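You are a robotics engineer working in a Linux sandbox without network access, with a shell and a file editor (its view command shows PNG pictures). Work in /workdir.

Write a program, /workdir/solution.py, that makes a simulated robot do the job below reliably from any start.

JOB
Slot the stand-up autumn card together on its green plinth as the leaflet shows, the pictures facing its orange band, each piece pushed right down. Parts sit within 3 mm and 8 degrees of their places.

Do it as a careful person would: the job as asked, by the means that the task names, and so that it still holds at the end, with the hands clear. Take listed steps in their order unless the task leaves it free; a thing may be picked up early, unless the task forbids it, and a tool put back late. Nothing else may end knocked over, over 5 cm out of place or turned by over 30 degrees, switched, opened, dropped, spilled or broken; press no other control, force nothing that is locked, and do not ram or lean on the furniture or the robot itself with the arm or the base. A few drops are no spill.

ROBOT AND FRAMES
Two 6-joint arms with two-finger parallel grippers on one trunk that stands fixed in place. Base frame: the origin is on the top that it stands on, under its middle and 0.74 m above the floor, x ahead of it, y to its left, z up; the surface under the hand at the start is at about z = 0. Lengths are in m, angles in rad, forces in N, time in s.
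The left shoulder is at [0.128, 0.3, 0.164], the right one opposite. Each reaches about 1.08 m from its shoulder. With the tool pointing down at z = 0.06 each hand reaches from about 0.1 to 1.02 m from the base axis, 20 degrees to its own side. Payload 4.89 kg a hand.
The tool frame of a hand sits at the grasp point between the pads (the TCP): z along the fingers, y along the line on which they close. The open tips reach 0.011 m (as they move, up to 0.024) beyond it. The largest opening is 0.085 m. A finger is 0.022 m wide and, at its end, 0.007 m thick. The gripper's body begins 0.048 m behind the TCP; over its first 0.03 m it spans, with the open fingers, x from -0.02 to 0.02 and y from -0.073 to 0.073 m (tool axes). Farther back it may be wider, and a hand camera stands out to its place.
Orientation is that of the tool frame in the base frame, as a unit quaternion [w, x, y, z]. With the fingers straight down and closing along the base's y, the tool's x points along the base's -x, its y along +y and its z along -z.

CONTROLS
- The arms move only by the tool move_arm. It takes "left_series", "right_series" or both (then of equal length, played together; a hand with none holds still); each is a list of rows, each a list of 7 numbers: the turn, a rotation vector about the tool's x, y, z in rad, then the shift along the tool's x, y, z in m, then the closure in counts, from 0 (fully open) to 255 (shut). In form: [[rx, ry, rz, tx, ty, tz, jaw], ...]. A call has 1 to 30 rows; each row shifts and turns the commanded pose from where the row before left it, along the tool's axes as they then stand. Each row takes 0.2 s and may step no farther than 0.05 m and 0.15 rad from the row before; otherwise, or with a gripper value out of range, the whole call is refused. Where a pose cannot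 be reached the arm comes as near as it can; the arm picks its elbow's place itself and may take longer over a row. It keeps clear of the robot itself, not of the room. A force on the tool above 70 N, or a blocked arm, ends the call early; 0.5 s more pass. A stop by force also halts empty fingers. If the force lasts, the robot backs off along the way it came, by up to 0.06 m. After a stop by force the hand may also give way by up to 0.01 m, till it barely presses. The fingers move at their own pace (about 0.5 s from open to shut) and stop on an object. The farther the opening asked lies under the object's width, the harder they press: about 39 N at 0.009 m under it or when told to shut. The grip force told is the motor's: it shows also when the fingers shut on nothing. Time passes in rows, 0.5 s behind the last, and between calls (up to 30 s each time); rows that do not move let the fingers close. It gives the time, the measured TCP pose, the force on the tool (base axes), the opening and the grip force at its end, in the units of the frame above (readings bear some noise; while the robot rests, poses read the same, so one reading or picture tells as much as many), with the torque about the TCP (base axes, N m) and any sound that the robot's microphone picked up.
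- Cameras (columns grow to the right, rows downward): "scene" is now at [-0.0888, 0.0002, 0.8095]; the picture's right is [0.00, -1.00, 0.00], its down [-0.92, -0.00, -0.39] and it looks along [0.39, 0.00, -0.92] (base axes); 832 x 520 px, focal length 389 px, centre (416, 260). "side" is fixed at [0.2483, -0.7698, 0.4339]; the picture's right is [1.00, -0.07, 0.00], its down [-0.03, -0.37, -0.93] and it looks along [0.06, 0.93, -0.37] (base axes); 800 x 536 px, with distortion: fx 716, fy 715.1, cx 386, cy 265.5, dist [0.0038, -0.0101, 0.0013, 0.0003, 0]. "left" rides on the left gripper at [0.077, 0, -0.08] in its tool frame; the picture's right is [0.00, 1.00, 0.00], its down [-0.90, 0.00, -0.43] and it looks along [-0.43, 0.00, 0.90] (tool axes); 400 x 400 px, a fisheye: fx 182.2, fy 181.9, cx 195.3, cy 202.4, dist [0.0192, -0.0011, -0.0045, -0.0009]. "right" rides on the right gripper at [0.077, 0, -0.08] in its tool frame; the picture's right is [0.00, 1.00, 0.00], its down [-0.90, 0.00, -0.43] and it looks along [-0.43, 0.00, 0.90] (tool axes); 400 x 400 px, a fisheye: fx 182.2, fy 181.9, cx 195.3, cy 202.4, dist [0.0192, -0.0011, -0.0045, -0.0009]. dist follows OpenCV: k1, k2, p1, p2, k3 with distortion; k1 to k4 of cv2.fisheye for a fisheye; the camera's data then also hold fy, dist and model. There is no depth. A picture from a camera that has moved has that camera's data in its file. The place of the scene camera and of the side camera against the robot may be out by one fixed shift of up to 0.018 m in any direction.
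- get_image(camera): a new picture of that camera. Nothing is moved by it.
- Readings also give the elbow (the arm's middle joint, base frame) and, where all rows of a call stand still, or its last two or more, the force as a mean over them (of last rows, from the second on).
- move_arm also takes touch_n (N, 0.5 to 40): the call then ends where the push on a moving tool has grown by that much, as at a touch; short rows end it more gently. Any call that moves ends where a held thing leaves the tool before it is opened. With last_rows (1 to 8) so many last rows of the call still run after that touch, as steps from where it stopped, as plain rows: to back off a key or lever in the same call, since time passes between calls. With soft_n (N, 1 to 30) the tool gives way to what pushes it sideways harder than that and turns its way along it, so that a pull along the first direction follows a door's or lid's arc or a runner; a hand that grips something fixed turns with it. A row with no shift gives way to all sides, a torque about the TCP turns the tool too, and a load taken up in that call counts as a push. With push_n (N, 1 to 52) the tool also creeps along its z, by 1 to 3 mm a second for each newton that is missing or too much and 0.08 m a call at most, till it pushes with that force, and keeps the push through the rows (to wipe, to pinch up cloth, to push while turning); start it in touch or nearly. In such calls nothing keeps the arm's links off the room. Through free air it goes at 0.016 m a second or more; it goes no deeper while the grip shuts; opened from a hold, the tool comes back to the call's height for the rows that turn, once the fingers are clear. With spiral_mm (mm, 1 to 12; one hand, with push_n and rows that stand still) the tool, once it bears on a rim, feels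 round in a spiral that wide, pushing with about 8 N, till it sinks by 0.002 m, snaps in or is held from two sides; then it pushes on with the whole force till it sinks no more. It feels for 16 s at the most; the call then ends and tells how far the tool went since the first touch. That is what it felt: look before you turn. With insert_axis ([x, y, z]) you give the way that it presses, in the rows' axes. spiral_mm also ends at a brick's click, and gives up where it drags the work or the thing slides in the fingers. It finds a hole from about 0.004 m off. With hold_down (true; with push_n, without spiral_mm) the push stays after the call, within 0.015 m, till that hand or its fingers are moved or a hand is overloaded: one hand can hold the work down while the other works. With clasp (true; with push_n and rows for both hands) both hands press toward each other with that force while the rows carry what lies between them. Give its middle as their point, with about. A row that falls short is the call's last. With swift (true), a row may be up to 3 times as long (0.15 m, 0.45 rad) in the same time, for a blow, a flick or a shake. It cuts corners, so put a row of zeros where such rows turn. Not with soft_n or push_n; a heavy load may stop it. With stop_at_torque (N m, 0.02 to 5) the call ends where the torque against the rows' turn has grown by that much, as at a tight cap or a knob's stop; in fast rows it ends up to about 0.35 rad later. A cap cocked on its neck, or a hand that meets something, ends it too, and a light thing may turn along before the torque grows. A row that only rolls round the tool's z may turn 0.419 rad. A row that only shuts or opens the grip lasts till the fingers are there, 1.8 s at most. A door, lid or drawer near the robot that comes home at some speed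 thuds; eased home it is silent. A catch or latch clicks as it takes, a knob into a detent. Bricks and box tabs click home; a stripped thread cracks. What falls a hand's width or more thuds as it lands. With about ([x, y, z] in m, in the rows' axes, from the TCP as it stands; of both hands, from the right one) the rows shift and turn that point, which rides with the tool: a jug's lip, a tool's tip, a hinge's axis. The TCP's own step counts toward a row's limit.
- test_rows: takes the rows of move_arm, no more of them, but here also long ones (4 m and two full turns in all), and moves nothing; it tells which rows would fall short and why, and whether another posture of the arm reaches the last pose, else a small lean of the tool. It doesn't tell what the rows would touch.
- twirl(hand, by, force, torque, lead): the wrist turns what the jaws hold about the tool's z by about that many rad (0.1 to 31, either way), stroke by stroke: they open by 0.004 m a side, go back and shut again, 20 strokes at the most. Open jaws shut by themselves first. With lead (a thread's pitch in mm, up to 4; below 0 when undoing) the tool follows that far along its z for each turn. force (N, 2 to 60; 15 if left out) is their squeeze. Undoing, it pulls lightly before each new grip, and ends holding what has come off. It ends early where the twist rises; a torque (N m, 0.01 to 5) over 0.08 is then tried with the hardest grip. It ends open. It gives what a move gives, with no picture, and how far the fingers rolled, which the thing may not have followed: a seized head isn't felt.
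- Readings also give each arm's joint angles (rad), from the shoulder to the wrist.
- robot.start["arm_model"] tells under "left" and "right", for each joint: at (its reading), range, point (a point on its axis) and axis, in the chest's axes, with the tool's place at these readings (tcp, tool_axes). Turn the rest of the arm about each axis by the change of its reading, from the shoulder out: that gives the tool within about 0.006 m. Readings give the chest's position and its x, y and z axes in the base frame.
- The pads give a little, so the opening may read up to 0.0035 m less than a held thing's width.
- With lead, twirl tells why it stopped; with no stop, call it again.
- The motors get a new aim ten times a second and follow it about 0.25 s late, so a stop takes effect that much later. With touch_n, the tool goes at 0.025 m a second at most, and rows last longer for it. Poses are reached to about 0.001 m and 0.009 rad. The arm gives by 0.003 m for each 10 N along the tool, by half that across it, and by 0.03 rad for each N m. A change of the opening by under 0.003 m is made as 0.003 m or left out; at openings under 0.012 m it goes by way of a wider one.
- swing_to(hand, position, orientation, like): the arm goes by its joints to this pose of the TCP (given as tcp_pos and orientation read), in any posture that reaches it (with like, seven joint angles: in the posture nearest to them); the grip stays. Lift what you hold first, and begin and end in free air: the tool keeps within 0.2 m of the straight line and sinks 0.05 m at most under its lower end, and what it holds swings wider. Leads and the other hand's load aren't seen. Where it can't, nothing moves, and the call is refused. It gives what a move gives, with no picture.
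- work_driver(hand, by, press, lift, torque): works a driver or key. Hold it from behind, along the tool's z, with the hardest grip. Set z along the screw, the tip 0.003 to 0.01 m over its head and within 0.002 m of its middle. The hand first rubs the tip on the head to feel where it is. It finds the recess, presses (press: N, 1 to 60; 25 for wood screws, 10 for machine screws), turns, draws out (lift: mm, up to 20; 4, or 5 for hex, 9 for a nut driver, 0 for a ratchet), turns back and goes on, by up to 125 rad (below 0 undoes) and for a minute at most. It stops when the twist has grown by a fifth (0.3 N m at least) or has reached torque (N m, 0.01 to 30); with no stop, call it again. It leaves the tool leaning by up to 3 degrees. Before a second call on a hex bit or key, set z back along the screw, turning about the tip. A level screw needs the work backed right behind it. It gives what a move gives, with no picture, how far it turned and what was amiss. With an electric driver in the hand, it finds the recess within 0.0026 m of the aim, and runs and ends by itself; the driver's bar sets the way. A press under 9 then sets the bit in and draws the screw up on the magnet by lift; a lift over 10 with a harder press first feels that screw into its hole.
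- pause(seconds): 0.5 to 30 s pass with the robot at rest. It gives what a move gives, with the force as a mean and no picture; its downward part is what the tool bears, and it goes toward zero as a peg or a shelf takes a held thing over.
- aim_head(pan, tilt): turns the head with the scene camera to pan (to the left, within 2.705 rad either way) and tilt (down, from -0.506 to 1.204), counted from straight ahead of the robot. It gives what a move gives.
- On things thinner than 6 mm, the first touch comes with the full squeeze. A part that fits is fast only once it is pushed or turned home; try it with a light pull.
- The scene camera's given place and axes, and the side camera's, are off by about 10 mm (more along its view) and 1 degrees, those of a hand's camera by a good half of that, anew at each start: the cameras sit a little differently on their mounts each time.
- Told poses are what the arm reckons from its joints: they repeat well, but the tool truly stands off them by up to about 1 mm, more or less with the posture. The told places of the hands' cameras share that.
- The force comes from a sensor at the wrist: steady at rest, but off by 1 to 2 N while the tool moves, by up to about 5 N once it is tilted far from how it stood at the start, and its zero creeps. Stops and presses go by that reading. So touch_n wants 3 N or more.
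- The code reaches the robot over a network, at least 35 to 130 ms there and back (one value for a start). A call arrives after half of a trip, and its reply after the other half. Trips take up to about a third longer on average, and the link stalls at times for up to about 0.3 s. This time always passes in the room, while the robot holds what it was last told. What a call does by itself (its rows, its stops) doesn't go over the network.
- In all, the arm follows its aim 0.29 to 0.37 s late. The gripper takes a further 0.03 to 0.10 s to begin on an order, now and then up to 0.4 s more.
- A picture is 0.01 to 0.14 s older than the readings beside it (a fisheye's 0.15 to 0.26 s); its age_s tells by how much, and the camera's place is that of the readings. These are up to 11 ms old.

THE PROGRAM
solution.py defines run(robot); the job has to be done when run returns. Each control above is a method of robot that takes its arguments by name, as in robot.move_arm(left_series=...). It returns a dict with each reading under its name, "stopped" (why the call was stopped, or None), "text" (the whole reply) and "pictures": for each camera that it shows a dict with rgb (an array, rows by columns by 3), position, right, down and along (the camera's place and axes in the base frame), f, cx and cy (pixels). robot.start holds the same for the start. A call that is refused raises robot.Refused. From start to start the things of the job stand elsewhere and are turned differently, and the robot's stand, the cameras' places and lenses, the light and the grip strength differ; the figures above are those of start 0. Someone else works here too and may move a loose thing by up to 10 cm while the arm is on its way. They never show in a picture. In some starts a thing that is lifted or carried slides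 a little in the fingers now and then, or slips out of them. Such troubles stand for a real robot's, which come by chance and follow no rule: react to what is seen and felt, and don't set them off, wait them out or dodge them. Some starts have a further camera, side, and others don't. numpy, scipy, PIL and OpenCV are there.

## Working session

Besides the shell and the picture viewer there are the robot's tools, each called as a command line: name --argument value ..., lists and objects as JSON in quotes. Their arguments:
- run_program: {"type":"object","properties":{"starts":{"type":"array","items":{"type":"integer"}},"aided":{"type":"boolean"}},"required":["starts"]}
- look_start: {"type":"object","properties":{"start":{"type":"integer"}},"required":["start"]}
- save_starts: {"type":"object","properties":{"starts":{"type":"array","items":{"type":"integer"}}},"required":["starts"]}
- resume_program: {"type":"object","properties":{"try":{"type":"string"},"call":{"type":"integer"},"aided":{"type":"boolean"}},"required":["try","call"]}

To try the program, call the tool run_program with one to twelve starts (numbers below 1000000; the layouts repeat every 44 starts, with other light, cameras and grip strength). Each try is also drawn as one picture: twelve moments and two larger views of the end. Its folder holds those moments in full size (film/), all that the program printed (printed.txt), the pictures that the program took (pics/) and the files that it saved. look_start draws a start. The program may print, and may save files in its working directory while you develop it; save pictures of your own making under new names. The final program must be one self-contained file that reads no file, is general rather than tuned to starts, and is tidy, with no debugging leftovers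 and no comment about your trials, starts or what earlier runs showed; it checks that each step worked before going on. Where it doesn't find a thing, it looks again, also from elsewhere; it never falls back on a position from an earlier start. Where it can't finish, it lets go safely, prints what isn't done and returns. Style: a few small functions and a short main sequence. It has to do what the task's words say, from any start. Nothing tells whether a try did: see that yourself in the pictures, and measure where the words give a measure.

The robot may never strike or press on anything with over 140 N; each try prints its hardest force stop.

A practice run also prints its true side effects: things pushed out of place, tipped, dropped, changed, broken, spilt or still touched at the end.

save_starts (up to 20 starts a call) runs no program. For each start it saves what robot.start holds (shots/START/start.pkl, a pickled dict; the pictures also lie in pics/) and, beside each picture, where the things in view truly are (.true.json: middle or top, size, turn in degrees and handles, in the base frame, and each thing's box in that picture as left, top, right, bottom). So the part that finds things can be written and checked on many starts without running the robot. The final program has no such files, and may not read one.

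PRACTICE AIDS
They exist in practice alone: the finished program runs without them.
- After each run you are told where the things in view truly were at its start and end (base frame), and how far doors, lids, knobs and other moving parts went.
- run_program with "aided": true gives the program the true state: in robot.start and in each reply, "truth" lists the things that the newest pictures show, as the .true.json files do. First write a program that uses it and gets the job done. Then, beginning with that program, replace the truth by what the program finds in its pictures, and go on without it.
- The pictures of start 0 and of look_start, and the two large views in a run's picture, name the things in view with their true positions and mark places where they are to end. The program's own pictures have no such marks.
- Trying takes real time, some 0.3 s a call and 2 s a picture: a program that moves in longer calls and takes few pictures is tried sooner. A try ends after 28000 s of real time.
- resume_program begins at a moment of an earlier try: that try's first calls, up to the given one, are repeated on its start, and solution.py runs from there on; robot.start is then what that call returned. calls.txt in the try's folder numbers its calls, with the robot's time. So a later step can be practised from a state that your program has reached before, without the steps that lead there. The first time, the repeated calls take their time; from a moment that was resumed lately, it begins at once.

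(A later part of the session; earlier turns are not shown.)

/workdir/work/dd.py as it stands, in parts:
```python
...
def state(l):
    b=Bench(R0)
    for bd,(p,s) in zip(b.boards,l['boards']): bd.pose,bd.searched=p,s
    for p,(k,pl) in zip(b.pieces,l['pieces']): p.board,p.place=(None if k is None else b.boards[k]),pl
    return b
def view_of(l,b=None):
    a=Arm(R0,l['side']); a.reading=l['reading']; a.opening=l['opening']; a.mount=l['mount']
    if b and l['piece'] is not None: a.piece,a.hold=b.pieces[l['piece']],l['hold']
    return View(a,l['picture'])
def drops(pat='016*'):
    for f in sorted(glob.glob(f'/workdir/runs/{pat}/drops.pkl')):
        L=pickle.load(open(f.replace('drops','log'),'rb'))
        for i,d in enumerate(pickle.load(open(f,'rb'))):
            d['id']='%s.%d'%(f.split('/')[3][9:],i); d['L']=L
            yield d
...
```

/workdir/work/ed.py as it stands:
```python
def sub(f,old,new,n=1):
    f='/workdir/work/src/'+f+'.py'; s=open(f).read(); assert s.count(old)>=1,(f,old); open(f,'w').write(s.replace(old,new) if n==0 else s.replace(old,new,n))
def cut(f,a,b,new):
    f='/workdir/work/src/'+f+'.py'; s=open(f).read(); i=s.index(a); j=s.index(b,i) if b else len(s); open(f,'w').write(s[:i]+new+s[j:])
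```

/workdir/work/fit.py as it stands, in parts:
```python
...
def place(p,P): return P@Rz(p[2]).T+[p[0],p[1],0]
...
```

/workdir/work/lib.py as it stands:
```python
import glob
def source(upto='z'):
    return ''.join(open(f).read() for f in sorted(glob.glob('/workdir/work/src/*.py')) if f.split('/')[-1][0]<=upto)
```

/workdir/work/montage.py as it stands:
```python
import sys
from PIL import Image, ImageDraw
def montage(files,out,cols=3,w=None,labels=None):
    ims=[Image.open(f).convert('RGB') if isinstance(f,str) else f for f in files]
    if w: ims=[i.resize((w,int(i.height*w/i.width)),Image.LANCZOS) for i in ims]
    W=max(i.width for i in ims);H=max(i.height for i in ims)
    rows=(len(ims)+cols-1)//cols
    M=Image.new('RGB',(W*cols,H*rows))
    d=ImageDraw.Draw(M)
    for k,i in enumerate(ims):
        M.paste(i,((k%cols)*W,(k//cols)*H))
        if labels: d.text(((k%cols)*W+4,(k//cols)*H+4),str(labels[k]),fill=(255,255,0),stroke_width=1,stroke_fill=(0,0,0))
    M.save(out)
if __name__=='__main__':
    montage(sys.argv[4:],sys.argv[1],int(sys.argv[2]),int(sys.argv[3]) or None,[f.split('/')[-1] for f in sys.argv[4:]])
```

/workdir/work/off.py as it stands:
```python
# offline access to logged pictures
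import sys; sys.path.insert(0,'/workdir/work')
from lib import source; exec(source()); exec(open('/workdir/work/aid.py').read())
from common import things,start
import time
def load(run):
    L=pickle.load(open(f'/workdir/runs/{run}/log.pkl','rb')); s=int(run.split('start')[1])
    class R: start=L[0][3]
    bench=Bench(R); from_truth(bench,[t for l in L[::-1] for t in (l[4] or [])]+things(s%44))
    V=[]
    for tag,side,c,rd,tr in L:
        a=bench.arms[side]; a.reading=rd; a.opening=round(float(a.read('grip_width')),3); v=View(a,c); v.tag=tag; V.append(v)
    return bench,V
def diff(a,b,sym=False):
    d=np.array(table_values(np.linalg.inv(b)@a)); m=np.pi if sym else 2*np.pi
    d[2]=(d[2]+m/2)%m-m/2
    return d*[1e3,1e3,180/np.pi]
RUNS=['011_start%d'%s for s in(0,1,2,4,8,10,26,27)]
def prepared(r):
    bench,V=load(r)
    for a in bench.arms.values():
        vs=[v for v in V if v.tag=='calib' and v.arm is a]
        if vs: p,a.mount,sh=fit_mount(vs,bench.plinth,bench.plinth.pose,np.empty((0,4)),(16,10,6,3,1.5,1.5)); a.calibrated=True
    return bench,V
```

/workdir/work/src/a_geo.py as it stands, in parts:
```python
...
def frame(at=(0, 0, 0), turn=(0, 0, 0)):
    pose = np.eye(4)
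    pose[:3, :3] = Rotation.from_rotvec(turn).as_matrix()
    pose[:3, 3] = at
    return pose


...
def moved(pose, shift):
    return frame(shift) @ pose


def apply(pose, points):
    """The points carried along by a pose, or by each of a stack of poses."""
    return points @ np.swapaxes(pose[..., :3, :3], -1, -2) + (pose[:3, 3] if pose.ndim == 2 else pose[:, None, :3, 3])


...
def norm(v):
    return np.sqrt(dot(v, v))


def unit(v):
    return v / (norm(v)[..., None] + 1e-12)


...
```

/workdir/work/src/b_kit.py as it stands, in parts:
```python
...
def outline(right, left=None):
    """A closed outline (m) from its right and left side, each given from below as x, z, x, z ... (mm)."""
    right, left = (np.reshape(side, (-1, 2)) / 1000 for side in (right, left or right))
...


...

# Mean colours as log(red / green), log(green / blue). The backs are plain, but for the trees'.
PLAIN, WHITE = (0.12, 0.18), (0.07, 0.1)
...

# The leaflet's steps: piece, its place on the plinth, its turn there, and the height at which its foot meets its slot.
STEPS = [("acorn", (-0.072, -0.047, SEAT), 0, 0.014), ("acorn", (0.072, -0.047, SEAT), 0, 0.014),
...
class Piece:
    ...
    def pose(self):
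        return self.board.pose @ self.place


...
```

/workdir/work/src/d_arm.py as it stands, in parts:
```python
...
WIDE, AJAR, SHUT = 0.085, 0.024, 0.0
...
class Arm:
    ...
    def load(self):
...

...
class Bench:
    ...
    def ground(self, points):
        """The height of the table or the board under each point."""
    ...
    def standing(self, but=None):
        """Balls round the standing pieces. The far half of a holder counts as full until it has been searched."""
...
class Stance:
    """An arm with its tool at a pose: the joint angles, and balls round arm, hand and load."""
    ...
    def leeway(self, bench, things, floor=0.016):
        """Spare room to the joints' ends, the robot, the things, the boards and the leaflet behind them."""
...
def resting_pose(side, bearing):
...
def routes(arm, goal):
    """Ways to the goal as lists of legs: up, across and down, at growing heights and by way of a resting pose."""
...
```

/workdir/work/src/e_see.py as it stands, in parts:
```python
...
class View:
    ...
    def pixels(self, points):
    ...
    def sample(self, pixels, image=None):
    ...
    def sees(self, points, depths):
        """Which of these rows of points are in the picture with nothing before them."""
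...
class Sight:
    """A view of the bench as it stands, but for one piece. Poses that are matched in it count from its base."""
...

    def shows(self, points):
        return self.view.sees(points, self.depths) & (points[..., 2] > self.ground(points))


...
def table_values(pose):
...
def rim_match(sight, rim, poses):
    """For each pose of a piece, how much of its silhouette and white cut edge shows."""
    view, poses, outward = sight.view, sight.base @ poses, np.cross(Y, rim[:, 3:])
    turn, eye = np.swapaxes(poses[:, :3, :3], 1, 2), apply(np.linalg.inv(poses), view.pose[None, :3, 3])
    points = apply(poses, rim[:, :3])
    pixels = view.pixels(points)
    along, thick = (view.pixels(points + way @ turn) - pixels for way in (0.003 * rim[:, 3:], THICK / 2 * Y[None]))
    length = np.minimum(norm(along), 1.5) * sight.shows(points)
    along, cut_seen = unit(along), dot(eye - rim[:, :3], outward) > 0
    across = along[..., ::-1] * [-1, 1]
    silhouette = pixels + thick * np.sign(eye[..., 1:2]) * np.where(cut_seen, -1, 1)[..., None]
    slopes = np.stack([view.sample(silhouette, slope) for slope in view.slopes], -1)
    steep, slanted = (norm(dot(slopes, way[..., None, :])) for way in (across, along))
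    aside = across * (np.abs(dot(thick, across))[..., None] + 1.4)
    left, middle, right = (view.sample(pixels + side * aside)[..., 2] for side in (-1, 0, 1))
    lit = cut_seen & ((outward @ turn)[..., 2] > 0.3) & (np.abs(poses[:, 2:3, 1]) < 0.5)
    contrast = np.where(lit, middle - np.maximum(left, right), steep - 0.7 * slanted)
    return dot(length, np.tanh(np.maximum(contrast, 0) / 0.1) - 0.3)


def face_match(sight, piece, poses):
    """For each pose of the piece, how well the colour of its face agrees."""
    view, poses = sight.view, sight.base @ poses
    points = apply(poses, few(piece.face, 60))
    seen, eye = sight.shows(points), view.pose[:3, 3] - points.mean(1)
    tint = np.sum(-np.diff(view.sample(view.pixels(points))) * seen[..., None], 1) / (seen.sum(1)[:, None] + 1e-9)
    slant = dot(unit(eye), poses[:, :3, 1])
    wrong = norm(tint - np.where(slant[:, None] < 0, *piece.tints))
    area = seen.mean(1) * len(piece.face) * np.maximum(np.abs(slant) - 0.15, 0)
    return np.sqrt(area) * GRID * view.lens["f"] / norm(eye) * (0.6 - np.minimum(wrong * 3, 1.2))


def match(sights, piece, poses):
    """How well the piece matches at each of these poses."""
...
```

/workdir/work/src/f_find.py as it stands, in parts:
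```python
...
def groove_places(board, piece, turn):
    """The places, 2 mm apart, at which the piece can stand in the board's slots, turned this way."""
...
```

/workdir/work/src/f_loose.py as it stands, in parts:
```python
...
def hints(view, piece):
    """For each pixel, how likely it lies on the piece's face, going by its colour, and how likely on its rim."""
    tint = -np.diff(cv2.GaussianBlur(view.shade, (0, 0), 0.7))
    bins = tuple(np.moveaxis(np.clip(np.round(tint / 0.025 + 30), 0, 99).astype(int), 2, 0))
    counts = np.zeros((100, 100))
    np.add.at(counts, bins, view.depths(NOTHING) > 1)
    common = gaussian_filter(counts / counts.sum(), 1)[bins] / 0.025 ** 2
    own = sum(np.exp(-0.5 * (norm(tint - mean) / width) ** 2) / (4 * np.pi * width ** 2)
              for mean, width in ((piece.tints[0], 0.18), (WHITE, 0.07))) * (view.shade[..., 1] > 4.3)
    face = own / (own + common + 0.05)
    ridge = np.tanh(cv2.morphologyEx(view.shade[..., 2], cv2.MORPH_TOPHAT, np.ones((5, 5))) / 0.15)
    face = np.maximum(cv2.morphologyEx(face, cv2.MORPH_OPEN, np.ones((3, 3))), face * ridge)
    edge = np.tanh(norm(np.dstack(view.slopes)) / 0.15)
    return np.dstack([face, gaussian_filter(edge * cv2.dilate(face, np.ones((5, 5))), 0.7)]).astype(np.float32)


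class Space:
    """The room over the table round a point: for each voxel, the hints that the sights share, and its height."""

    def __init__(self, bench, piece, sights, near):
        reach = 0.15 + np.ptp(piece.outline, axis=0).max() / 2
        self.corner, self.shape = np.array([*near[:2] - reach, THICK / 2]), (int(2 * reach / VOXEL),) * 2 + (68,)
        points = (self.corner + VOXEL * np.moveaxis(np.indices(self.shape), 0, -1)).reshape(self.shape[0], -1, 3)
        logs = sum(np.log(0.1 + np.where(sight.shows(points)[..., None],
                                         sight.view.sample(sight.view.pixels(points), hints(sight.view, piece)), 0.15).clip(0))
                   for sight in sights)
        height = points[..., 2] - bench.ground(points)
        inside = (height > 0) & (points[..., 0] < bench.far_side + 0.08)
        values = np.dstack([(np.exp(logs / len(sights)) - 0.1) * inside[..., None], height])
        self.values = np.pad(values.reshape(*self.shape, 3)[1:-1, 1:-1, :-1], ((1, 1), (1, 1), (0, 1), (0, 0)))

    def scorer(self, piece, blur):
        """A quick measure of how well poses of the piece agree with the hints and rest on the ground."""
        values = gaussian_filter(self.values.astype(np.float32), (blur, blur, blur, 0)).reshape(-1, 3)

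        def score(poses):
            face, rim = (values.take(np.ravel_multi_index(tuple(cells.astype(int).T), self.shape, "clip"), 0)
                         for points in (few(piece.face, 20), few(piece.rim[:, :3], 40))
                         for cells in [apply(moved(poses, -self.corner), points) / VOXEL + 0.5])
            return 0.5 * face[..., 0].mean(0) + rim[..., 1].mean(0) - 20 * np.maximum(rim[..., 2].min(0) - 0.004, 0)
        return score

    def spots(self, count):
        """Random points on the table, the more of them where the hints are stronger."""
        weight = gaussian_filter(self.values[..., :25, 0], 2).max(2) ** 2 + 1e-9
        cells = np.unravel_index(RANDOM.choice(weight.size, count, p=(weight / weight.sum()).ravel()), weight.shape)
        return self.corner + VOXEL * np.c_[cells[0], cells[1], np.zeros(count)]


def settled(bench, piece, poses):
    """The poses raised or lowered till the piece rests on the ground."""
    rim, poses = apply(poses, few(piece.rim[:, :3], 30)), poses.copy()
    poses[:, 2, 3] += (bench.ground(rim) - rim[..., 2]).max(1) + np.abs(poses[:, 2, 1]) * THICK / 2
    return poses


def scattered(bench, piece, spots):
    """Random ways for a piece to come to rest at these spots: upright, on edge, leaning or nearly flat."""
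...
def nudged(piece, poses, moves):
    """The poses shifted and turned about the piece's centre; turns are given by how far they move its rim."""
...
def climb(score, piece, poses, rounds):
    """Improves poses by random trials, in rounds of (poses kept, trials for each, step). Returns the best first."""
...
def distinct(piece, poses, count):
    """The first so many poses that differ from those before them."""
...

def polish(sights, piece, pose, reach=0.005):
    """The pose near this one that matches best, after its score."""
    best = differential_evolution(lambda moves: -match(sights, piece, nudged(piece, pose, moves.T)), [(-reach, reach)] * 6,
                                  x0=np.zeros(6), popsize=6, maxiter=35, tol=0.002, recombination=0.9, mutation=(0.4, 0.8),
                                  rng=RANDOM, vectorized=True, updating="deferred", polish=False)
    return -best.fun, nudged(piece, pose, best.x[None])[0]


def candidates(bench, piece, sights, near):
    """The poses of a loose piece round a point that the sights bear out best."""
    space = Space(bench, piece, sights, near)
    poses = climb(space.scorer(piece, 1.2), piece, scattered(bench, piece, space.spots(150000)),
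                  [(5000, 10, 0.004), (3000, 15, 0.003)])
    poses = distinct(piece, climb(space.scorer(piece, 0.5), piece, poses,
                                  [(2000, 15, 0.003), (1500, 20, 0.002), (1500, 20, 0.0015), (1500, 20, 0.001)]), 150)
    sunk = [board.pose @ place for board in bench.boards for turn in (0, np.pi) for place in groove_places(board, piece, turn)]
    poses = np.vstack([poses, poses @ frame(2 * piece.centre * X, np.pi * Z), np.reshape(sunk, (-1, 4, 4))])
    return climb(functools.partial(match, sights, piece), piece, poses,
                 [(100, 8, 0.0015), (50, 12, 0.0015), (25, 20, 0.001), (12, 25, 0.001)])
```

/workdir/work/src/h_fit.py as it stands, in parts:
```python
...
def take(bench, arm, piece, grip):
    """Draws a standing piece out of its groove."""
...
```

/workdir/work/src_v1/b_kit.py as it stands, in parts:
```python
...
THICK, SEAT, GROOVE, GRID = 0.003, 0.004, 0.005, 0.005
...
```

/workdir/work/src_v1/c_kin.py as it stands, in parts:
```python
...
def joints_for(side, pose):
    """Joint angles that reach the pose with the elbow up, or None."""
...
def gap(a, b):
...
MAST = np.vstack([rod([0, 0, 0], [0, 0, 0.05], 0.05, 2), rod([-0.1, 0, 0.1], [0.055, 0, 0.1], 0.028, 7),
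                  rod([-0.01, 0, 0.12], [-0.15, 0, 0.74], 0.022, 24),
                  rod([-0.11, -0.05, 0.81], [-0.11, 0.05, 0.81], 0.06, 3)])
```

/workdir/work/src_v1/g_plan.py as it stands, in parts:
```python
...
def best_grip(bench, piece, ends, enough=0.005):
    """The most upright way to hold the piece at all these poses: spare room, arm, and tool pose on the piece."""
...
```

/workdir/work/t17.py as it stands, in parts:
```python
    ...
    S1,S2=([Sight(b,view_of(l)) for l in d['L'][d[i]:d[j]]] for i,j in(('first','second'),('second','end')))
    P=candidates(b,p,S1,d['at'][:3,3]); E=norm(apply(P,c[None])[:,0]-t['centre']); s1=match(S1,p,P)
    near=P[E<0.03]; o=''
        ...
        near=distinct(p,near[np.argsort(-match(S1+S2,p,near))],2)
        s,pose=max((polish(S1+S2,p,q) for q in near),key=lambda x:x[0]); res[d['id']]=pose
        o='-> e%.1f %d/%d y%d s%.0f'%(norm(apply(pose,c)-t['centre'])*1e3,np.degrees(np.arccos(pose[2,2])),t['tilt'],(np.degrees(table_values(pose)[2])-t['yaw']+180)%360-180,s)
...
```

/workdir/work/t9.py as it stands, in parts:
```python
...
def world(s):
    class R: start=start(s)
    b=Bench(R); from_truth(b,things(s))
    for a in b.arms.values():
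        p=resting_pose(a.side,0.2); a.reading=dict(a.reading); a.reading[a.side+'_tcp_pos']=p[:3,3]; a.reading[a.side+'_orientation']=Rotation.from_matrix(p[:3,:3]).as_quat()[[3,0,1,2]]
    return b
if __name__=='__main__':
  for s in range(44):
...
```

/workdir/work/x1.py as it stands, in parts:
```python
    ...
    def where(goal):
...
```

```bash
cd /workdir/work; python - <<'E'
from ed import *
cut('b_kit','# Mean colours','# The leaflet','''# Colours as the mean of log(red / green) and log(green / blue), and their spread. Only the trees' backs are printed.
PLAIN = (0.08, 0.13, 0.02)
TINTS = {"acorn": (0.27, 0.47, 0.22), "pumpkin": (0.48, 0.66, 0.27), "toadstool": (0.52, 0.17, 0.38),
         "birch": (0.18, 0.9, 0.38), "maple": (0.68, 0.2, 0.36), "beech": (-0.15, 0.58, 0.19),
         "backdrop": (0.26, 0.42, 0.04), "tree": (0.06, 0.52, 0.34), "banner": (0.15, 0.13, 0.12)}

''')
sub('e_see','''    def shows(self, points):
        return self.view.sees(points, self.depths) & (points[..., 2] > self.ground(points))
''','''    def shows(self, points, margin=0):
        return self.view.sees(points, self.depths) & (points[..., 2] > self.ground(points) + margin)
''')
sub('e_see','''sight.shows(points)
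    along, cut''','''sight.shows(points, THICK * (1 - 2 * level))
    along, cut''')
sub('e_see','''    points = apply(poses, rim[:, :3])
''','''    points, level = apply(poses, rim[:, :3]), np.abs(poses[:, 2:3, 1])
''')
sub('e_see','(np.abs(poses[:, 2:3, 1]) < 0.5)','(level < 0.5)')
cut('e_see','    seen, eye = sight.shows(points)','    area =','''    seen, eye = sight.shows(points, -0.001), view.pose[:3, 3] - points.mean(1)
    tints, weights = -np.diff(view.sample(view.pixels(points))), seen / (seen.sum(1)[:, None] + 1e-9)
    tint = np.sum(tints * weights[..., None], 1)
    spread = np.sqrt(dot(norm(tints - tint[:, None]) ** 2, weights))
    slant = dot(unit(eye), poses[:, :3, 1])
    due = np.where(slant[:, None] < 0, *piece.tints)
    wrong = np.hypot(norm(tint - due[:, :2]), 0.15 * np.log((spread + 0.04) / (due[:, 2] + 0.04)))
''')
sub('f_loose','((piece.tints[0], 0.18), (WHITE, 0.07))','((piece.tints[0][:2], 0.18), (PLAIN[:2], 0.07))')
cut('f_loose','class Space:','def settled','''class Space:
    """The room over the table round a point: for each voxel, the hints that the sights share, and its height."""

    def __init__(self, bench, piece, sights, near):
        reach = 0.15 + np.ptp(piece.outline, axis=0).max() / 2
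        self.corner, self.shape = np.array([*near[:2] - reach, -0.0125]), (int(2 * reach / VOXEL),) * 2 + (75,)
        points = (self.corner + VOXEL * np.moveaxis(np.indices(self.shape), 0, -1)).reshape(self.shape[0], -1, 3)
        logs = 0
        for sight in sights:
            found = sight.view.sample(sight.view.pixels(points), hints(sight.view, piece)).clip(0)
            logs = logs + np.log(0.1 + np.where(sight.view.sees(points, sight.depths)[..., None], found, 0.15))
        shared = (np.exp(logs / len(sights)) - 0.1) * (points[..., :1] < bench.far_side + 0.08)
        values = np.dstack([shared, points[..., 2] - bench.ground(points)]).reshape(*self.shape, 3)
        self.values = np.pad(values[1:-1, 1:-1], ((1, 1), (1, 1), (0, 0), (0, 0))).astype(np.float32)

    def scorer(self, piece, blur):
        """A quick measure of how well poses of the piece agree with the hints and rest on the ground."""
        values = gaussian_filter(self.values, (blur, blur, blur, 0)).reshape(-1, 3)

        def score(poses):
            face, rim = (values.take(np.ravel_multi_index(tuple(cells.astype(int).T), self.shape, "clip"), 0)
                         for points in (few(piece.face, 20), few(piece.rim[:, :3], 40))
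                         for cells in [apply(moved(poses, -self.corner), points) / VOXEL + 0.5])
            afloat = np.maximum(np.abs(rim[..., 2].min(0)) - 0.003, 0)
            return 0.5 * face[..., 0].mean(0) + rim[..., 1].mean(0) - 20 * afloat
        return score

    def spots(self, count):
        """Random points on the table, the more of them where the hints are stronger."""
        weight = gaussian_filter(self.values[..., 7:30, 0], 2).max(2) ** 2 + 1e-9
        cells = np.unravel_index(RANDOM.choice(weight.size, count, p=(weight / weight.sum()).ravel()), weight.shape)
        return self.corner + VOXEL * np.c_[cells[0], cells[1], np.zeros(count)]


''')
cut('f_loose','def candidates',None,'''def merit(bench, sights, piece, poses):
    """Like match, but less for poses in which the piece neither rests on the ground nor stands in a slot."""
    sunk = (settled(bench, piece, poses) - poses)[:, 2, 3]
    off = np.minimum(np.abs(sunk), np.where(poses[:, 2, 2] > 0.98, np.abs(sunk - SLOT_DEPTH), 1))
    return match(sights, piece, poses) * (1 - np.clip(40 * (off - 0.002), 0, 0.3))


def candidates(bench, piece, sights, near):
    """The poses of a loose piece round a point that the sights bear out best."""
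    space = Space(bench, piece, sights, near)
    rough, fine = space.scorer(piece, 1.2), space.scorer(piece, 0.5)
    poses = climb(rough, piece, scattered(bench, piece, space.spots(150000)), [(5000, 10, 0.004), (3000, 15, 0.003)])
    poses = climb(fine, piece, poses, [(2000, 15, 0.003), (1500, 20, 0.002), (1500, 20, 0.0015), (1500, 20, 0.001)])
    poses = distinct(piece, poses, 150)
    poses = np.vstack([poses, poses @ frame(2 * piece.centre * X, np.pi * Z)] +
                      [board.pose @ groove_places(board, piece, turn) for board in bench.boards for turn in (0, np.pi)])
    G['fine']=fine
    return climb(lambda poses: merit(bench, sights, piece, poses) * (fine(settled(bench, piece, poses)).clip(0) + QW), piece, poses,
                 [(100, 8, 0.0015), (50, 12, 0.0015), (25, 20, 0.001), (12, 25, 0.001)])
G={};QW=0.1
''')
sub('f_loose','def polish(sights,','def polish(bench, sights,')
sub('f_loose','-match(sights, piece, nudged','-merit(bench, sights, piece, nudged')
E
sed -i 's/polish(S1+S2/polish(b,S1+S2/; s/s1=match(S1,p,P)/s1=merit(b,S1,p,P)*(G["fine"](settled(b,p,P))+QW)/' t17.py
export OMP_NUM_THREADS=1 OPENBLAS_NUM_THREADS=1; (timeout 575 python t17.py 0 > /tmp/o0 2>&1 &  timeout 575 python t17.py 1 > /tmp/o1 2>&1; wait); sort -V /tmp/o0 /tmp/o1 | paste - -
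```

```text
9.0 acorn e2 s14 rival 13 -> e1.1 0/0 y0 s23 16s	9.1 pumpkin e1 s24 rival 9 -> e0.7 0/0 y0 s30 16s
9.2 toadstool e1 s23 rival 15 -> e1.3 3/0 y0 s31 18s	9.3 birch e1 s42 rival 24 -> e0.4 1/0 y0 s54 16s
9.4 maple e1 s97 rival 17 -> e0.8 99/100 y0 s91 18s	9.5 beech e1 s94 rival 29 -> e0.5 102/102 y0 s87 17s
9.6 backdrop e1 s96 rival 31 -> e0.6 8/9 y0 s157 27s	9.7 tree e9 s49 rival 37 -> e1.5 2/2 y0 s79 22s
9.8 tree e7 s45 rival 13 -> e6.6 89/90 y0 s54 24s	9.9 banner e1 s99 rival 46 -> e0.5 84/90 y0 s99 24s
12.0 acorn e1 s17 rival 7 -> e1.0 1/0 y0 s21 16s	12.1 pumpkin e1 s16 rival 14 -> e1.1 1/0 y0 s29 16s
12.2 toadstool e1 s20 rival 14 -> e1.2 1/0 y0 s25 17s	12.3 maple e0 s35 rival 19 -> e0.5 0/0 y1 s55 16s
12.4 beech e3 s45 rival 22 -> e1.8 90/90 y-2 s58 18s	12.5 tree e2 s75 rival 32 -> e0.9 96/96 y0 s126 21s
12.6 tree e1 s44 rival 35 -> e13.0 0/0 y0 s80 24s	12.7 banner e1 s86 rival 47 -> e0.9 0/1 y0 s118 28s
14.0 acorn e1 s18 rival 14 -> e1.0 0/0 y0 s24 16s	14.1 pumpkin e1 s40 rival 16 -> e1.6 89/90 y0 s60 17s
14.2 tree e3 s76 rival 21 -> e3.1 0/0 y0 s81 23s	14.3 banner e3 s72 rival 48 -> e7.6 14/0 y0 s97 26s
17.0 acorn e2 s19 rival 16 -> e1.4 1/0 y1 s26 15s	17.1 birch e2 s54 rival 27 -> e1.1 90/90 y0 s93 16s
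17.2 maple e1 s64 rival 20 -> e1.1 112/112 y0 s73 17s	17.3 tree e6 s107 rival 32 -> e5.9 90/90 y-1 s127 22s
18.0 acorn e1 s42 rival 13 -> e1.3 89/90 y0 s47 13s	18.1 pumpkin e5 s15 rival 14 -> e4.5 32/63 y2 s26 20s
18.2 toadstool e1 s22 rival 13 -> e0.5 0/0 y-1 s31 20s	18.3 maple e1 s71 rival 13 -> e0.9 90/90 y0 s102 17s
18.4 tree e1 s99 rival 32 -> e0.5 90/90 y0 s157 22s	18.5 banner e3 s133 rival 78 -> e1.1 92/90 y0 s148 24s
19.0 toadstool e1 s22 rival 11 -> e0.9 0/0 y0 s33 17s	19.1 maple e2 s90 rival 15 -> e1.7 77/78 y0 s92 17s
19.2 tree e2 s122 rival 41 -> e0.5 90/90 y0 s138 22s	19.3 tree e160 s55 rival 116 -> e5.4 71/108 y-179 s65 21s
20.0 acorn e2 s17 rival 13 -> e1.4 1/0 y0 s23 14s	20.1 acorn e1 s19 rival 13 -> e1.3 2/0 y0 s25 18s
20.2 beech e1 s32 rival 22 -> e1.4 3/2 y0 s45 19s	20.3 banner e1 s73 rival 47 -> e0.4 0/0 y0 s96 25s
22.0 pumpkin e1 s23 rival 9 -> e0.5 0/0 y0 s28 17s	22.1 beech e1 s91 rival 28 -> e0.8 100/102 y0 s83 18s
22.2 tree e1 s82 rival 37 -> e1.1 82/82 y0 s149 22s	22.3 tree e1 s84 rival 25 -> e1.0 101/101 y0 s121 24s
22.4 banner e0 s50 rival 48 -> e1.1 2/0 y0 s74 26s	23.0 acorn e2 s25 rival 10 -> e1.0 94/94 y-5 s33 20s
25.0 acorn e1 s19 rival 10 -> e1.2 1/0 y0 s22 14s	25.1 tree e43 s39 rival 42 -> e24.7 80/88 y-168 s44 24s
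25.2 banner e4 s105 rival 75 -> e2.8 2/0 y0 s127 31s	
```

```bash
cd /workdir/work; python - <<'E'
from ed import *
sub('f_loose','''    def __init__(self, bench, piece, sights, near):
        reach = 0.15 + np.ptp(piece.outline, axis=0).max() / 2
''','''    def __init__(self, bench, piece, sights, near, reach):
        reach += np.ptp(piece.outline, axis=0).max() / 2
''')
sub('f_loose','def candidates(bench, piece, sights, near):','def candidates(bench, piece, sights, near, reach):')
sub('f_loose','Space(bench, piece, sights, near)','Space(bench, piece, sights, near, reach)')
E
cat > t21.py <<'E'
from dd import *
part=int(sys.argv[1]); res={}
ids=sys.argv[2:]
for d in [d for d in drops() if not ids or d['id'] in ids][part::2]:
    b=state(d['L'][d['second']-1]); p=b.pieces[d['k']]; t0=time.time(); t=d['truth']; c=np.insert((p.outline.min(0)+p.outline.max(0))/2,1,0)
    S=[Sight(b,view_of(l)) for l in d['L'][d['first']:d['end']]]
    P=candidates(b,p,S,t['centre']+RANDOM.normal(0,0.005,3),0.03); o=''
    R=[polish(b,S,p,q,0.006) for q in distinct(p,P,3)]; res[d['id']]=max(R,key=lambda r:r[0])[1]
    for s,pose in R: o+=' | e%.1f %d/%d y%d s%.0f'%(norm(apply(pose,c)-t['centre'])*1e3,np.degrees(np.arccos(pose[2,2])),t['tilt'],(np.degrees(table_values(pose)[2])-t['yaw']+180)%360-180,s)
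    print(d['id'],p.name,o,'%.0fs'%(time.time()-t0),flush=True)
pickle.dump(res,open(f'/tmp/res{part}.pkl','wb'))
E
I="9.7 9.8 9.9 12.5 12.6 14.2 14.3 17.3 18.1 18.5 19.3 20.3 22.4 25.1 25.2 12.1 12.4 23.0"
export OMP_NUM_THREADS=1 OPENBLAS_NUM_THREADS=1; (timeout 575 python t21.py 0 $I > /tmp/o0 2>&1 &  timeout 575 python t21.py 1 $I > /tmp/o1 2>&1; wait); sort -V /tmp/o0 /tmp/o1
```

```text
9.7 tree  | e0.3 2/2 y0 s81 | e13.1 0/2 y1 s71 | e25.6 104/2 y-163 s42 20s
9.8 tree  | e4.8 91/90 y-1 s83 | e7.4 90/90 y0 s54 | e43.4 89/90 y-179 s25 20s
9.9 banner  | e0.6 84/90 y0 s99 | e14.8 95/90 y179 s72 | e14.5 95/90 y179 s72 22s
12.1 pumpkin  | e8.7 78/0 y-9 s29 | e1.2 1/0 y0 s29 | e15.2 99/0 y-174 s18 12s
12.4 beech  | e1.7 91/90 y-1 s58 | e30.8 87/90 y174 s24 | e29.8 85/90 y167 s22 16s
12.5 tree  | e0.7 96/96 y0 s126 | e7.3 96/96 y-179 s67 | e7.1 81/96 y0 s41 22s
12.6 tree  | e13.1 0/0 y0 s81 | e0.9 0/0 y0 s78 | e60.2 110/0 y-35 s54 24s
14.2 tree  | e0.9 0/0 y0 s81 | e5.9 10/0 y-177 s44 | e7.7 169/0 y-176 s38 23s
14.3 banner  | e0.4 0/0 y0 s84 | e4.7 14/0 y179 s98 | e5.0 14/0 y0 s102 22s
17.3 tree  | e0.6 90/90 y0 s147 | e1.2 89/90 y-179 s93 | e18.2 86/90 y177 s68 19s
18.1 pumpkin  | e1.3 60/63 y0 s43 | e12.9 140/63 y-139 s13 | e31.5 70/63 y128 s15 14s
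18.5 banner  | e0.6 89/90 y0 s149 | e15.6 99/90 y0 s121 | e15.9 86/90 y-179 s114 22s
19.3 tree  | e0.8 108/108 y0 s125 | e35.6 87/108 y94 s63 | e17.8 106/108 y0 s66 22s
20.3 banner  | e0.4 0/0 y0 s96 | e0.7 0/0 y179 s93 | e7.7 0/0 y179 s78 22s
22.4 banner  | e0.6 0/0 y0 s74 | e3.6 0/0 y0 s72 | e6.5 0/0 y0 s68 21s
23.0 acorn  | e1.0 94/94 y-7 s33 | e16.8 53/94 y-156 s11 | e27.0 106/94 y-12 s19 12s
25.1 tree  | e0.4 91/88 y0 s70 | e0.5 91/88 y-179 s66 | e41.3 37/88 y114 s34 22s
25.2 banner  | e2.7 3/0 y-179 s123 | e2.7 3/0 y0 s126 | e21.0 4/0 y0 s92 23s
```

```bash
cd /workdir/work; python - <<'E'
from ed import *
cut('f_loose','class Space:','    def scorer','''class Evidence:
    """What some views show of a piece that is neither in a hand nor at a known place."""

    def __init__(self, bench, piece, views):
        self.bench, self.piece = bench, piece
        self.sights, self.maps = [Sight(bench, view, piece) for view in views], [hints(view, piece) for view in views]

    def shared(self, points):
        """The hints that all views share at these rows of points."""
        logs = sum(np.log(0.1 + np.where(sight.view.sees(points, sight.depths)[..., None],
                                         sight.view.sample(sight.view.pixels(points), image).clip(0), 0.15))
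                   for sight, image in zip(self.sights, self.maps))
        return np.exp(logs / len(self.sights)) - 0.1

    def merit(self, poses):
        """How well poses match. It counts for one if the piece stands as it was held, or on the ground, or in a slot."""
        piece, upright = self.piece, np.exp((poses[:, 2, 2] - 1) / 0.002)
        face, rim = (self.shared(apply(poses, points)) for points in (few(piece.face, 30), few(piece.rim[:, :3], 50)))
        sunk = (settled(self.bench, piece, poses) - poses)[:, 2, 3]
        afloat = np.minimum(np.abs(sunk), np.where(upright > 0.01, np.abs(sunk - SLOT_DEPTH), 1))
        return (match(self.sights, piece, poses) * (0.1 + 0.5 * face[..., 0].mean(1) + rim[..., 1].mean(1))
                * (1 - np.clip(40 * (afloat - 0.002), 0, 0.3)) * (1 + 0.2 * upright * (poses[:, :3, 0] @ piece.lost[:3, 0])))


class Space:
    """The room over the table round a point: for each voxel, the shared hints and its height over the ground."""

    def __init__(self, evidence, near, reach):
        bench, reach = evidence.bench, reach + np.ptp(evidence.piece.outline, axis=0).max() / 2
        self.corner, self.shape = np.array([*near[:2] - reach, -0.0125]), (int(2 * reach / VOXEL),) * 2 + (75,)
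        points = (self.corner + VOXEL * np.moveaxis(np.indices(self.shape), 0, -1)).reshape(self.shape[0], -1, 3)
        shared = evidence.shared(points) * (points[..., :1] < bench.far_side + 0.08)
        values = np.dstack([shared, points[..., 2] - bench.ground(points)]).reshape(*self.shape, 3)
        self.values = np.pad(values[1:-1, 1:-1], ((1, 1), (1, 1), (0, 0), (0, 0))).astype(np.float32)

''')
cut('f_loose','def polish(',None,'''def polish(score, piece, pose, reach=0.005):
    """The best pose near this one, after its score."""
    best = differential_evolution(lambda moves: -score(nudged(piece, pose, moves.T)), [(-reach, reach)] * 6,
                                  x0=np.zeros(6), popsize=6, maxiter=35, tol=0.002, recombination=0.9, mutation=(0.4, 0.8),
                                  rng=RANDOM, vectorized=True, updating="deferred", polish=False)
    return -best.fun, nudged(piece, pose, best.x[None])[0]


def candidates(evidence, near, reach):
    """The poses round a point that the evidence bears out best."""
    bench, piece, space = evidence.bench, evidence.piece, Space(evidence, near, reach)
    poses = climb(space.scorer(piece, 1.2), piece, scattered(bench, piece, space.spots(150000)),
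                  [(5000, 10, 0.004), (3000, 15, 0.003)])
    poses = distinct(piece, climb(space.scorer(piece, 0.5), piece, poses,
                                  [(2000, 15, 0.003), (1500, 20, 0.002), (1500, 20, 0.0015), (1500, 20, 0.001)]), 150)
    poses = np.vstack([poses, poses @ frame(2 * piece.centre * X, np.pi * Z)] +
                      [board.pose @ groove_places(board, piece, turn) for board in bench.boards for turn in (0, np.pi)])
    poses = poses[norm(apply(poses, piece.centre[None])[:, 0, :2] - near[:2]) < 1.5 * reach]
    return climb(evidence.merit, piece, poses, [(100, 8, 0.0015), (50, 12, 0.0015), (25, 20, 0.001), (12, 25, 0.001)])
''')
E
sed -i "s/S=\[Sight(b,view_of(l)) for l in d\['L'\]\[d\['first'\]:d\['end'\]\]\]/p.lost=d['at']; S=Evidence(b,p,[view_of(l) for l in d['L'][d['first']:d['end']]])/; s/candidates(b,p,S,/candidates(S,/; s/polish(b,S,p,q,0.006)/polish(S.merit,p,q,0.007)/" t21.py
I="9.7 9.8 9.9 12.5 12.6 14.2 14.3 17.3 18.1 18.5 19.3 20.3 22.4 25.1 25.2 12.1 12.4 23.0"
export OMP_NUM_THREADS=1 OPENBLAS_NUM_THREADS=1; (timeout 575 python t21.py 0 $I > /tmp/o0 2>&1 &  timeout 575 python t21.py 1 $I > /tmp/o1 2>&1; wait); sort -V /tmp/o0 /tmp/o1
```

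```text
9.7 tree  | e0.8 1/2 y0 s80 | e12.8 6/2 y179 s47 | e27.5 99/2 y-170 s36 18s
9.8 tree  | e4.2 89/90 y0 s62 | e0.9 89/90 y0 s63 | e41.2 91/90 y-179 s16 20s
9.9 banner  | e1.4 92/90 y0 s48 | e14.0 91/90 y179 s31 | e14.8 85/90 y0 s30 21s
12.1 pumpkin  | e1.1 0/0 y0 s21 | e8.7 64/0 y-5 s13 | e7.1 103/0 y168 s12 13s
12.4 beech  | e1.8 91/90 y-1 s51 | e29.8 85/90 y175 s16 | e29.7 85/90 y166 s15 14s
12.5 tree  | e1.0 96/96 y0 s91 | e7.3 96/96 y-179 s44 | e21.8 84/96 y-179 s32 19s
12.6 tree  | e0.8 0/0 y0 s64 | e8.6 0/0 y0 s57 | e22.4 1/0 y1 s29 19s
14.2 tree  | e1.7 0/0 y0 s95 | e5.6 9/0 y-176 s42 | e12.0 29/0 y179 s18 20s
14.3 banner  | e2.6 1/0 y0 s72 | e16.4 0/0 y0 s54 | e14.9 0/0 y0 s61 23s
17.3 tree  | e0.6 90/90 y0 s119 | e27.3 88/90 y-2 s37 | e31.7 58/90 y90 s37 17s
18.1 pumpkin  | e1.3 60/63 y0 s29 | e1.4 61/63 y0 s30 | e11.8 30/63 y11 s5 13s
18.5 banner  | e0.6 89/90 y0 s117 | e15.2 82/90 y179 s87 | e17.7 91/90 y0 s84 20s
19.3 tree  | e0.7 107/108 y0 s111 | e35.6 90/108 y92 s47 | e35.6 87/108 y94 s48 18s
20.3 banner  | e0.4 0/0 y0 s83 | e16.1 0/0 y0 s62 | e4.5 0/0 y0 s65 19s
22.4 banner  | e0.9 0/0 y0 s59 | e1.5 0/0 y0 s59 | e28.1 5/0 y179 s35 20s
23.0 acorn  | e0.9 95/94 y-7 s30 | e7.9 76/94 y94 s9 | e12.2 54/94 y170 s12 10s
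25.1 tree  | e0.8 91/88 y0 s43 | e0.4 90/88 y179 s42 | e23.2 94/88 y173 s28 19s
25.2 banner  | e3.0 1/0 y0 s129 | e3.0 1/0 y0 s130 | e18.7 0/0 y0 s110 23s
```

```bash
cd /workdir/work; export OMP_NUM_THREADS=1 OPENBLAS_NUM_THREADS=1; (timeout 575 python t21.py 0 > /tmp/o0 2>&1 &  timeout 575 python t21.py 1 > /tmp/o1 2>&1; wait); python - <<'E'
import pickle,re
res={**pickle.load(open('/tmp/res0.pkl','rb')),**pickle.load(open('/tmp/res1.pkl','rb'))}; pickle.dump(res,open('/workdir/work/gt016.pkl','wb'))
o=[]
for l in open('/tmp/o0').readlines()+open('/tmp/o1').readlines():
    parts=l.split('|'); best=max(parts[1:],key=lambda p:int(re.search(r' s(-?\d+)',p).group(1))); o.append(parts[0].strip()+' '+' '.join(best.split()[:4]))
print(' | '.join(sorted(o)))
E
cd ../runs; grep -B6 -A3 "no clear" 015_start11/notes.txt | head -14 | cut -c1-140
```

```text
12.0 acorn e1.0 1/0 y0 s22 | 12.1 pumpkin e1.1 0/0 y0 s21 | 12.2 toadstool e1.0 0/0 y0 s26 | 12.3 maple e0.6 0/0 y1 s44 | 12.4 beech e1.8 91/90 y-1 s51 | 12.5 tree e0.8 95/96 y0 s91 | 12.6 tree e0.8 0/0 y0 s64 | 12.7 banner e0.6 0/1 y0 s96 | 14.0 acorn e0.8 0/0 y0 s25 | 14.1 pumpkin e1.5 90/90 y0 s43 | 14.2 tree e0.9 0/0 y0 s96 | 14.3 banner e1.2 0/0 y0 s75 | 17.0 acorn e1.6 0/0 y2 s25 | 17.1 birch e1.4 90/90 y0 s65 | 17.2 maple e1.3 112/112 y0 s62 | 17.3 tree e0.6 90/90 y0 s119 | 18.0 acorn e1.4 90/90 y0 s45 | 18.1 pumpkin e1.3 61/63 y-1 s30 | 18.2 toadstool e0.6 0/0 y-1 s29 | 18.3 maple e0.9 89/90 y0 s79 | 18.4 tree e0.6 90/90 y0 s141 | 18.5 banner e0.7 88/90 y0 s117 | 19.0 toadstool e0.8 0/0 y1 s31 | 19.1 maple e1.6 75/78 y0 s93 | 19.2 tree e0.4 90/90 y0 s126 | 19.3 tree e0.8 107/108 y0 s111 | 20.0 acorn e1.0 0/0 y0 s24 | 20.1 acorn e3.0 0/0 y0 s26 | 20.2 beech e1.2 1/2 y-1 s44 | 20.3 banner e0.3 0/0 y0 s83 | 22.0 pumpkin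 e0.5 0/0 y0 s32 | 22.1 beech e1.6 102/102 y0 s92 | 22.2 tree e1.3 82/82 y0 s137 | 22.3 tree e1.4 101/101 y0 s99 | 22.4 banner e0.5 0/0 y0 s59 | 23.0 acorn e0.9 95/94 y-10 s30 | 25.0 acorn e1.6 0/0 y1 s23 | 25.1 tree e0.6 91/88 y0 s43 | 25.2 banner e3.1 0/0 y0 s128 | 9.0 acorn e1.1 0/0 y0 s19 | 9.1 pumpkin e0.9 0/0 y1 s33 | 9.2 toadstool e0.6 1/0 y0 s30 | 9.3 birch e0.4 0/0 y0 s57 | 9.4 maple e0.8 99/100 y0 s101 | 9.5 beech e0.9 102/102 y-1 s95 | 9.6 backdrop e0.5 9/9 y0 s99 | 9.7 tree e0.9 1/2 y0 s80 | 9.8 tree e4.4 90/90 y0 s62 | 9.9 banner e1.2 92/90 y0 s48
 203.5 HELD acorn d=[ 0.7 -0.1  0. ] yaw+0 tilt1 z[0.044, 0.092]
 203.5   see 110 plinth 0.84 [ 0.4  0.1 -0.1]
 208.9   lower acorn 0.00
 211.3 PLAN pumpkin right 5.00 -0.00
 219.4   see 119 large holder 0.77 [0.1 0.9 0.1]
 219.4   shows pumpkin 22.73
 225.9 TROUBLE 123 no clear way for the right arm
 225.9 HELD pumpkin d=[0.6 0.3 0. ] yaw+1 tilt0 z[0.045, 0.098]
 229.1 TROUBLE 126 the right arm did not arrive: out of reach
 229.1 HELD pumpkin d=[ 0.2  1.  -0.2] yaw+1 tilt0 z[0.133, 0.186]
--
 232.9 HELD pumpkin d=[0.3 1.  0. ] yaw+1 tilt0 z[0.133, 0.186]
 232.9 Traceback (most recent call last):
  File "solution.py", line 1134, in run
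```

```bash
cd /workdir/work; cat > t22.py <<'E'
from t9 import *
def put(a,p):
    a.reading=dict(a.reading); a.reading[a.side+'_tcp_pos']=p[:3,3]; a.reading[a.side+'_orientation']=Rotation.from_matrix(p[:3,:3]).as_quat()[[3,0,1,2]]
if __name__=='__main__':
  for s in (11,12,23):
    b=world(s)
    for p in b.pieces[:2]: p.board,p.place=b.plinth,p.goal
    p=b.pieces[2]; room,arm,g=best_grip(b,p,[p.pose,b.plinth.pose@p.goal]); start=moved(p.pose@g,0.04*Z); put(arm,start); put(b.arms['left'],resting_pose('left',-1.5))
    arm.piece,arm.hold,arm.opening=p,g,SHUT; p.board=None; goal=moved(b.plinth.pose@p.goal@g,0.04*Z); things=b.standing()
    print(s,arm.side,room,joints_for(arm.side,start),joints_for(arm.side,goal))
    for legs in routes(arm,goal):
        o=[]
        for leg in legs:
            S=[Stance(arm.side,q,arm.opening,arm.load) for q in leg]
            o.append('[mast %.0f thing %.0f lee %.0f]'%(min(gap(t.balls,MAST) for t in S)*1e3,min(gap(t.balls,things) for t in S)*1e3,min(t.leeway(b,things) for t in S)*1e3))
        print('  ',*o)
E
python t22.py; grep -n "12[3-9]\b" ../runs/015_start11/calls.txt | cut -c1-260 | head
```

```text
11 right 0.005 [ 1.31  0.49  1.6   2.1   1.57 -0.12] [ 0.76 -0.05  2.31  2.26  1.57  0.78]
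   [mast 115 thing 37 lee 28] [mast 91 thing -11 lee -15] [mast 98 thing 18 lee 14]
   [mast 121 thing 48 lee 44] [mast 135 thing 42 lee 38] [mast 98 thing 18 lee 14]
   [mast 121 thing 48 lee 44] [mast 146 thing 102 lee 98] [mast 98 thing 18 lee 14]
   [mast 122 thing 49 lee 45] [mast 158 thing 162 lee 148] [mast 98 thing 18 lee 14]
   [mast 121 thing 49 lee 45] [mast 170 thing 222 lee 160] [mast 98 thing 18 lee 14]
   [mast 115 thing 37 lee 28] [mast 98 thing -2 lee -6] [mast 98 thing 18 lee 14]
   [mast 121 thing 48 lee 44] [mast 151 thing 64 lee 60] [mast 98 thing 18 lee 14]
   [mast 121 thing 48 lee 44] [mast 153 thing 113 lee 109] [mast 98 thing 18 lee 14]
   [mast 122 thing 49 lee 45] [mast 153 thing 165 lee 143] [mast 98 thing 18 lee 14]
   [mast 121 thing 49 lee 45] [mast 153 thing 179 lee 143] [mast 98 thing 18 lee 14]
12 right 0.0047 [ 1.25  0.5   1.71  2.5   1.49 -0.28] [ 0.59  0.03  2.17  1.92  1.47 -2.79]
   [mast 114 thing 37 lee 28] [mast 122 thing -0 lee -4] [mast 179 thing 18 lee 14]
   [mast 120 thing 49 lee 45] [mast 141 thing 36 lee 32] [mast 178 thing 18 lee 14]
   [mast 120 thing 48 lee 44] [mast 153 thing 89 lee 68] [mast 178 thing 18 lee 14]
   [mast 120 thing 49 lee 45] [mast 165 thing 146 lee 68] [mast 178 thing 18 lee 14]
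   [mast 120 thing 49 lee 45] [mast 178 thing 205 lee 68] [mast 178 thing 18 lee 14]
   [mast 114 thing 37 lee 28] [mast 128 thing -1 lee -5] [mast 179 thing 18 lee 14]
   [mast 120 thing 49 lee 45] [mast 153 thing 60 lee 56] [mast 178 thing 18 lee 14]
   [mast 120 thing 48 lee 44] [mast 153 thing 111 lee 68] [mast 178 thing 18 lee 14]
   [mast 120 thing 49 lee 45] [mast 153 thing 163 lee 68] [mast 178 thing 18 lee 14]
   [mast 120 thing 49 lee 45] [mast 153 thing 171 lee 68] [mast 178 thing 18 lee 14]
23 right 0.00485 [ 1.25  0.47  1.7   2.31  1.52 -0.33] [ 0.65  0.01  2.3   2.43  1.48 -0.62]
   [mast 112 thing 37 lee 28] [mast 123 thing -5 lee -9] [mast 172 thing 18 lee 14]
   [mast 119 thing 48 lee 44] [mast 143 thing 40 lee 36] [mast 172 thing 18 lee 14]
   [mast 118 thing 48 lee 44] [mast 155 thing 99 lee 95] [mast 172 thing 18 lee 14]
   [mast 119 thing 49 lee 45] [mast 167 thing 158 lee 154] [mast 172 thing 18 lee 14]
   [mast 119 thing 49 lee 45] [mast 180 thing 163 lee 159] [mast 172 thing 18 lee 14]
   [mast 112 thing 37 lee 28] [mast 134 thing 2 lee -2] [mast 172 thing 18 lee 14]
   [mast 119 thing 48 lee 44] [mast 152 thing 61 lee 57] [mast 172 thing 18 lee 14]
   [mast 118 thing 48 lee 44] [mast 153 thing 112 lee 108] [mast 172 thing 18 lee 14]
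   [mast 119 thing 49 lee 45] [mast 153 thing 128 lee 124] [mast 172 thing 18 lee 14]
   [mast 119 thing 49 lee 45] [mast 153 thing 128 lee 124] [mast 172 thing 18 lee 14]
66:66 124.0 s move_arm
67:67 125.0 s pause
68:68 125.1 s get_image
69:69 126.2 s move_arm
70:70 127.3 s pause
71:71 127.4 s get_image
123:123 225.9 s move_arm
124:124 226.5 s get_image
125:125 227.4 s move_arm
126:126 229.1 s move_arm
```

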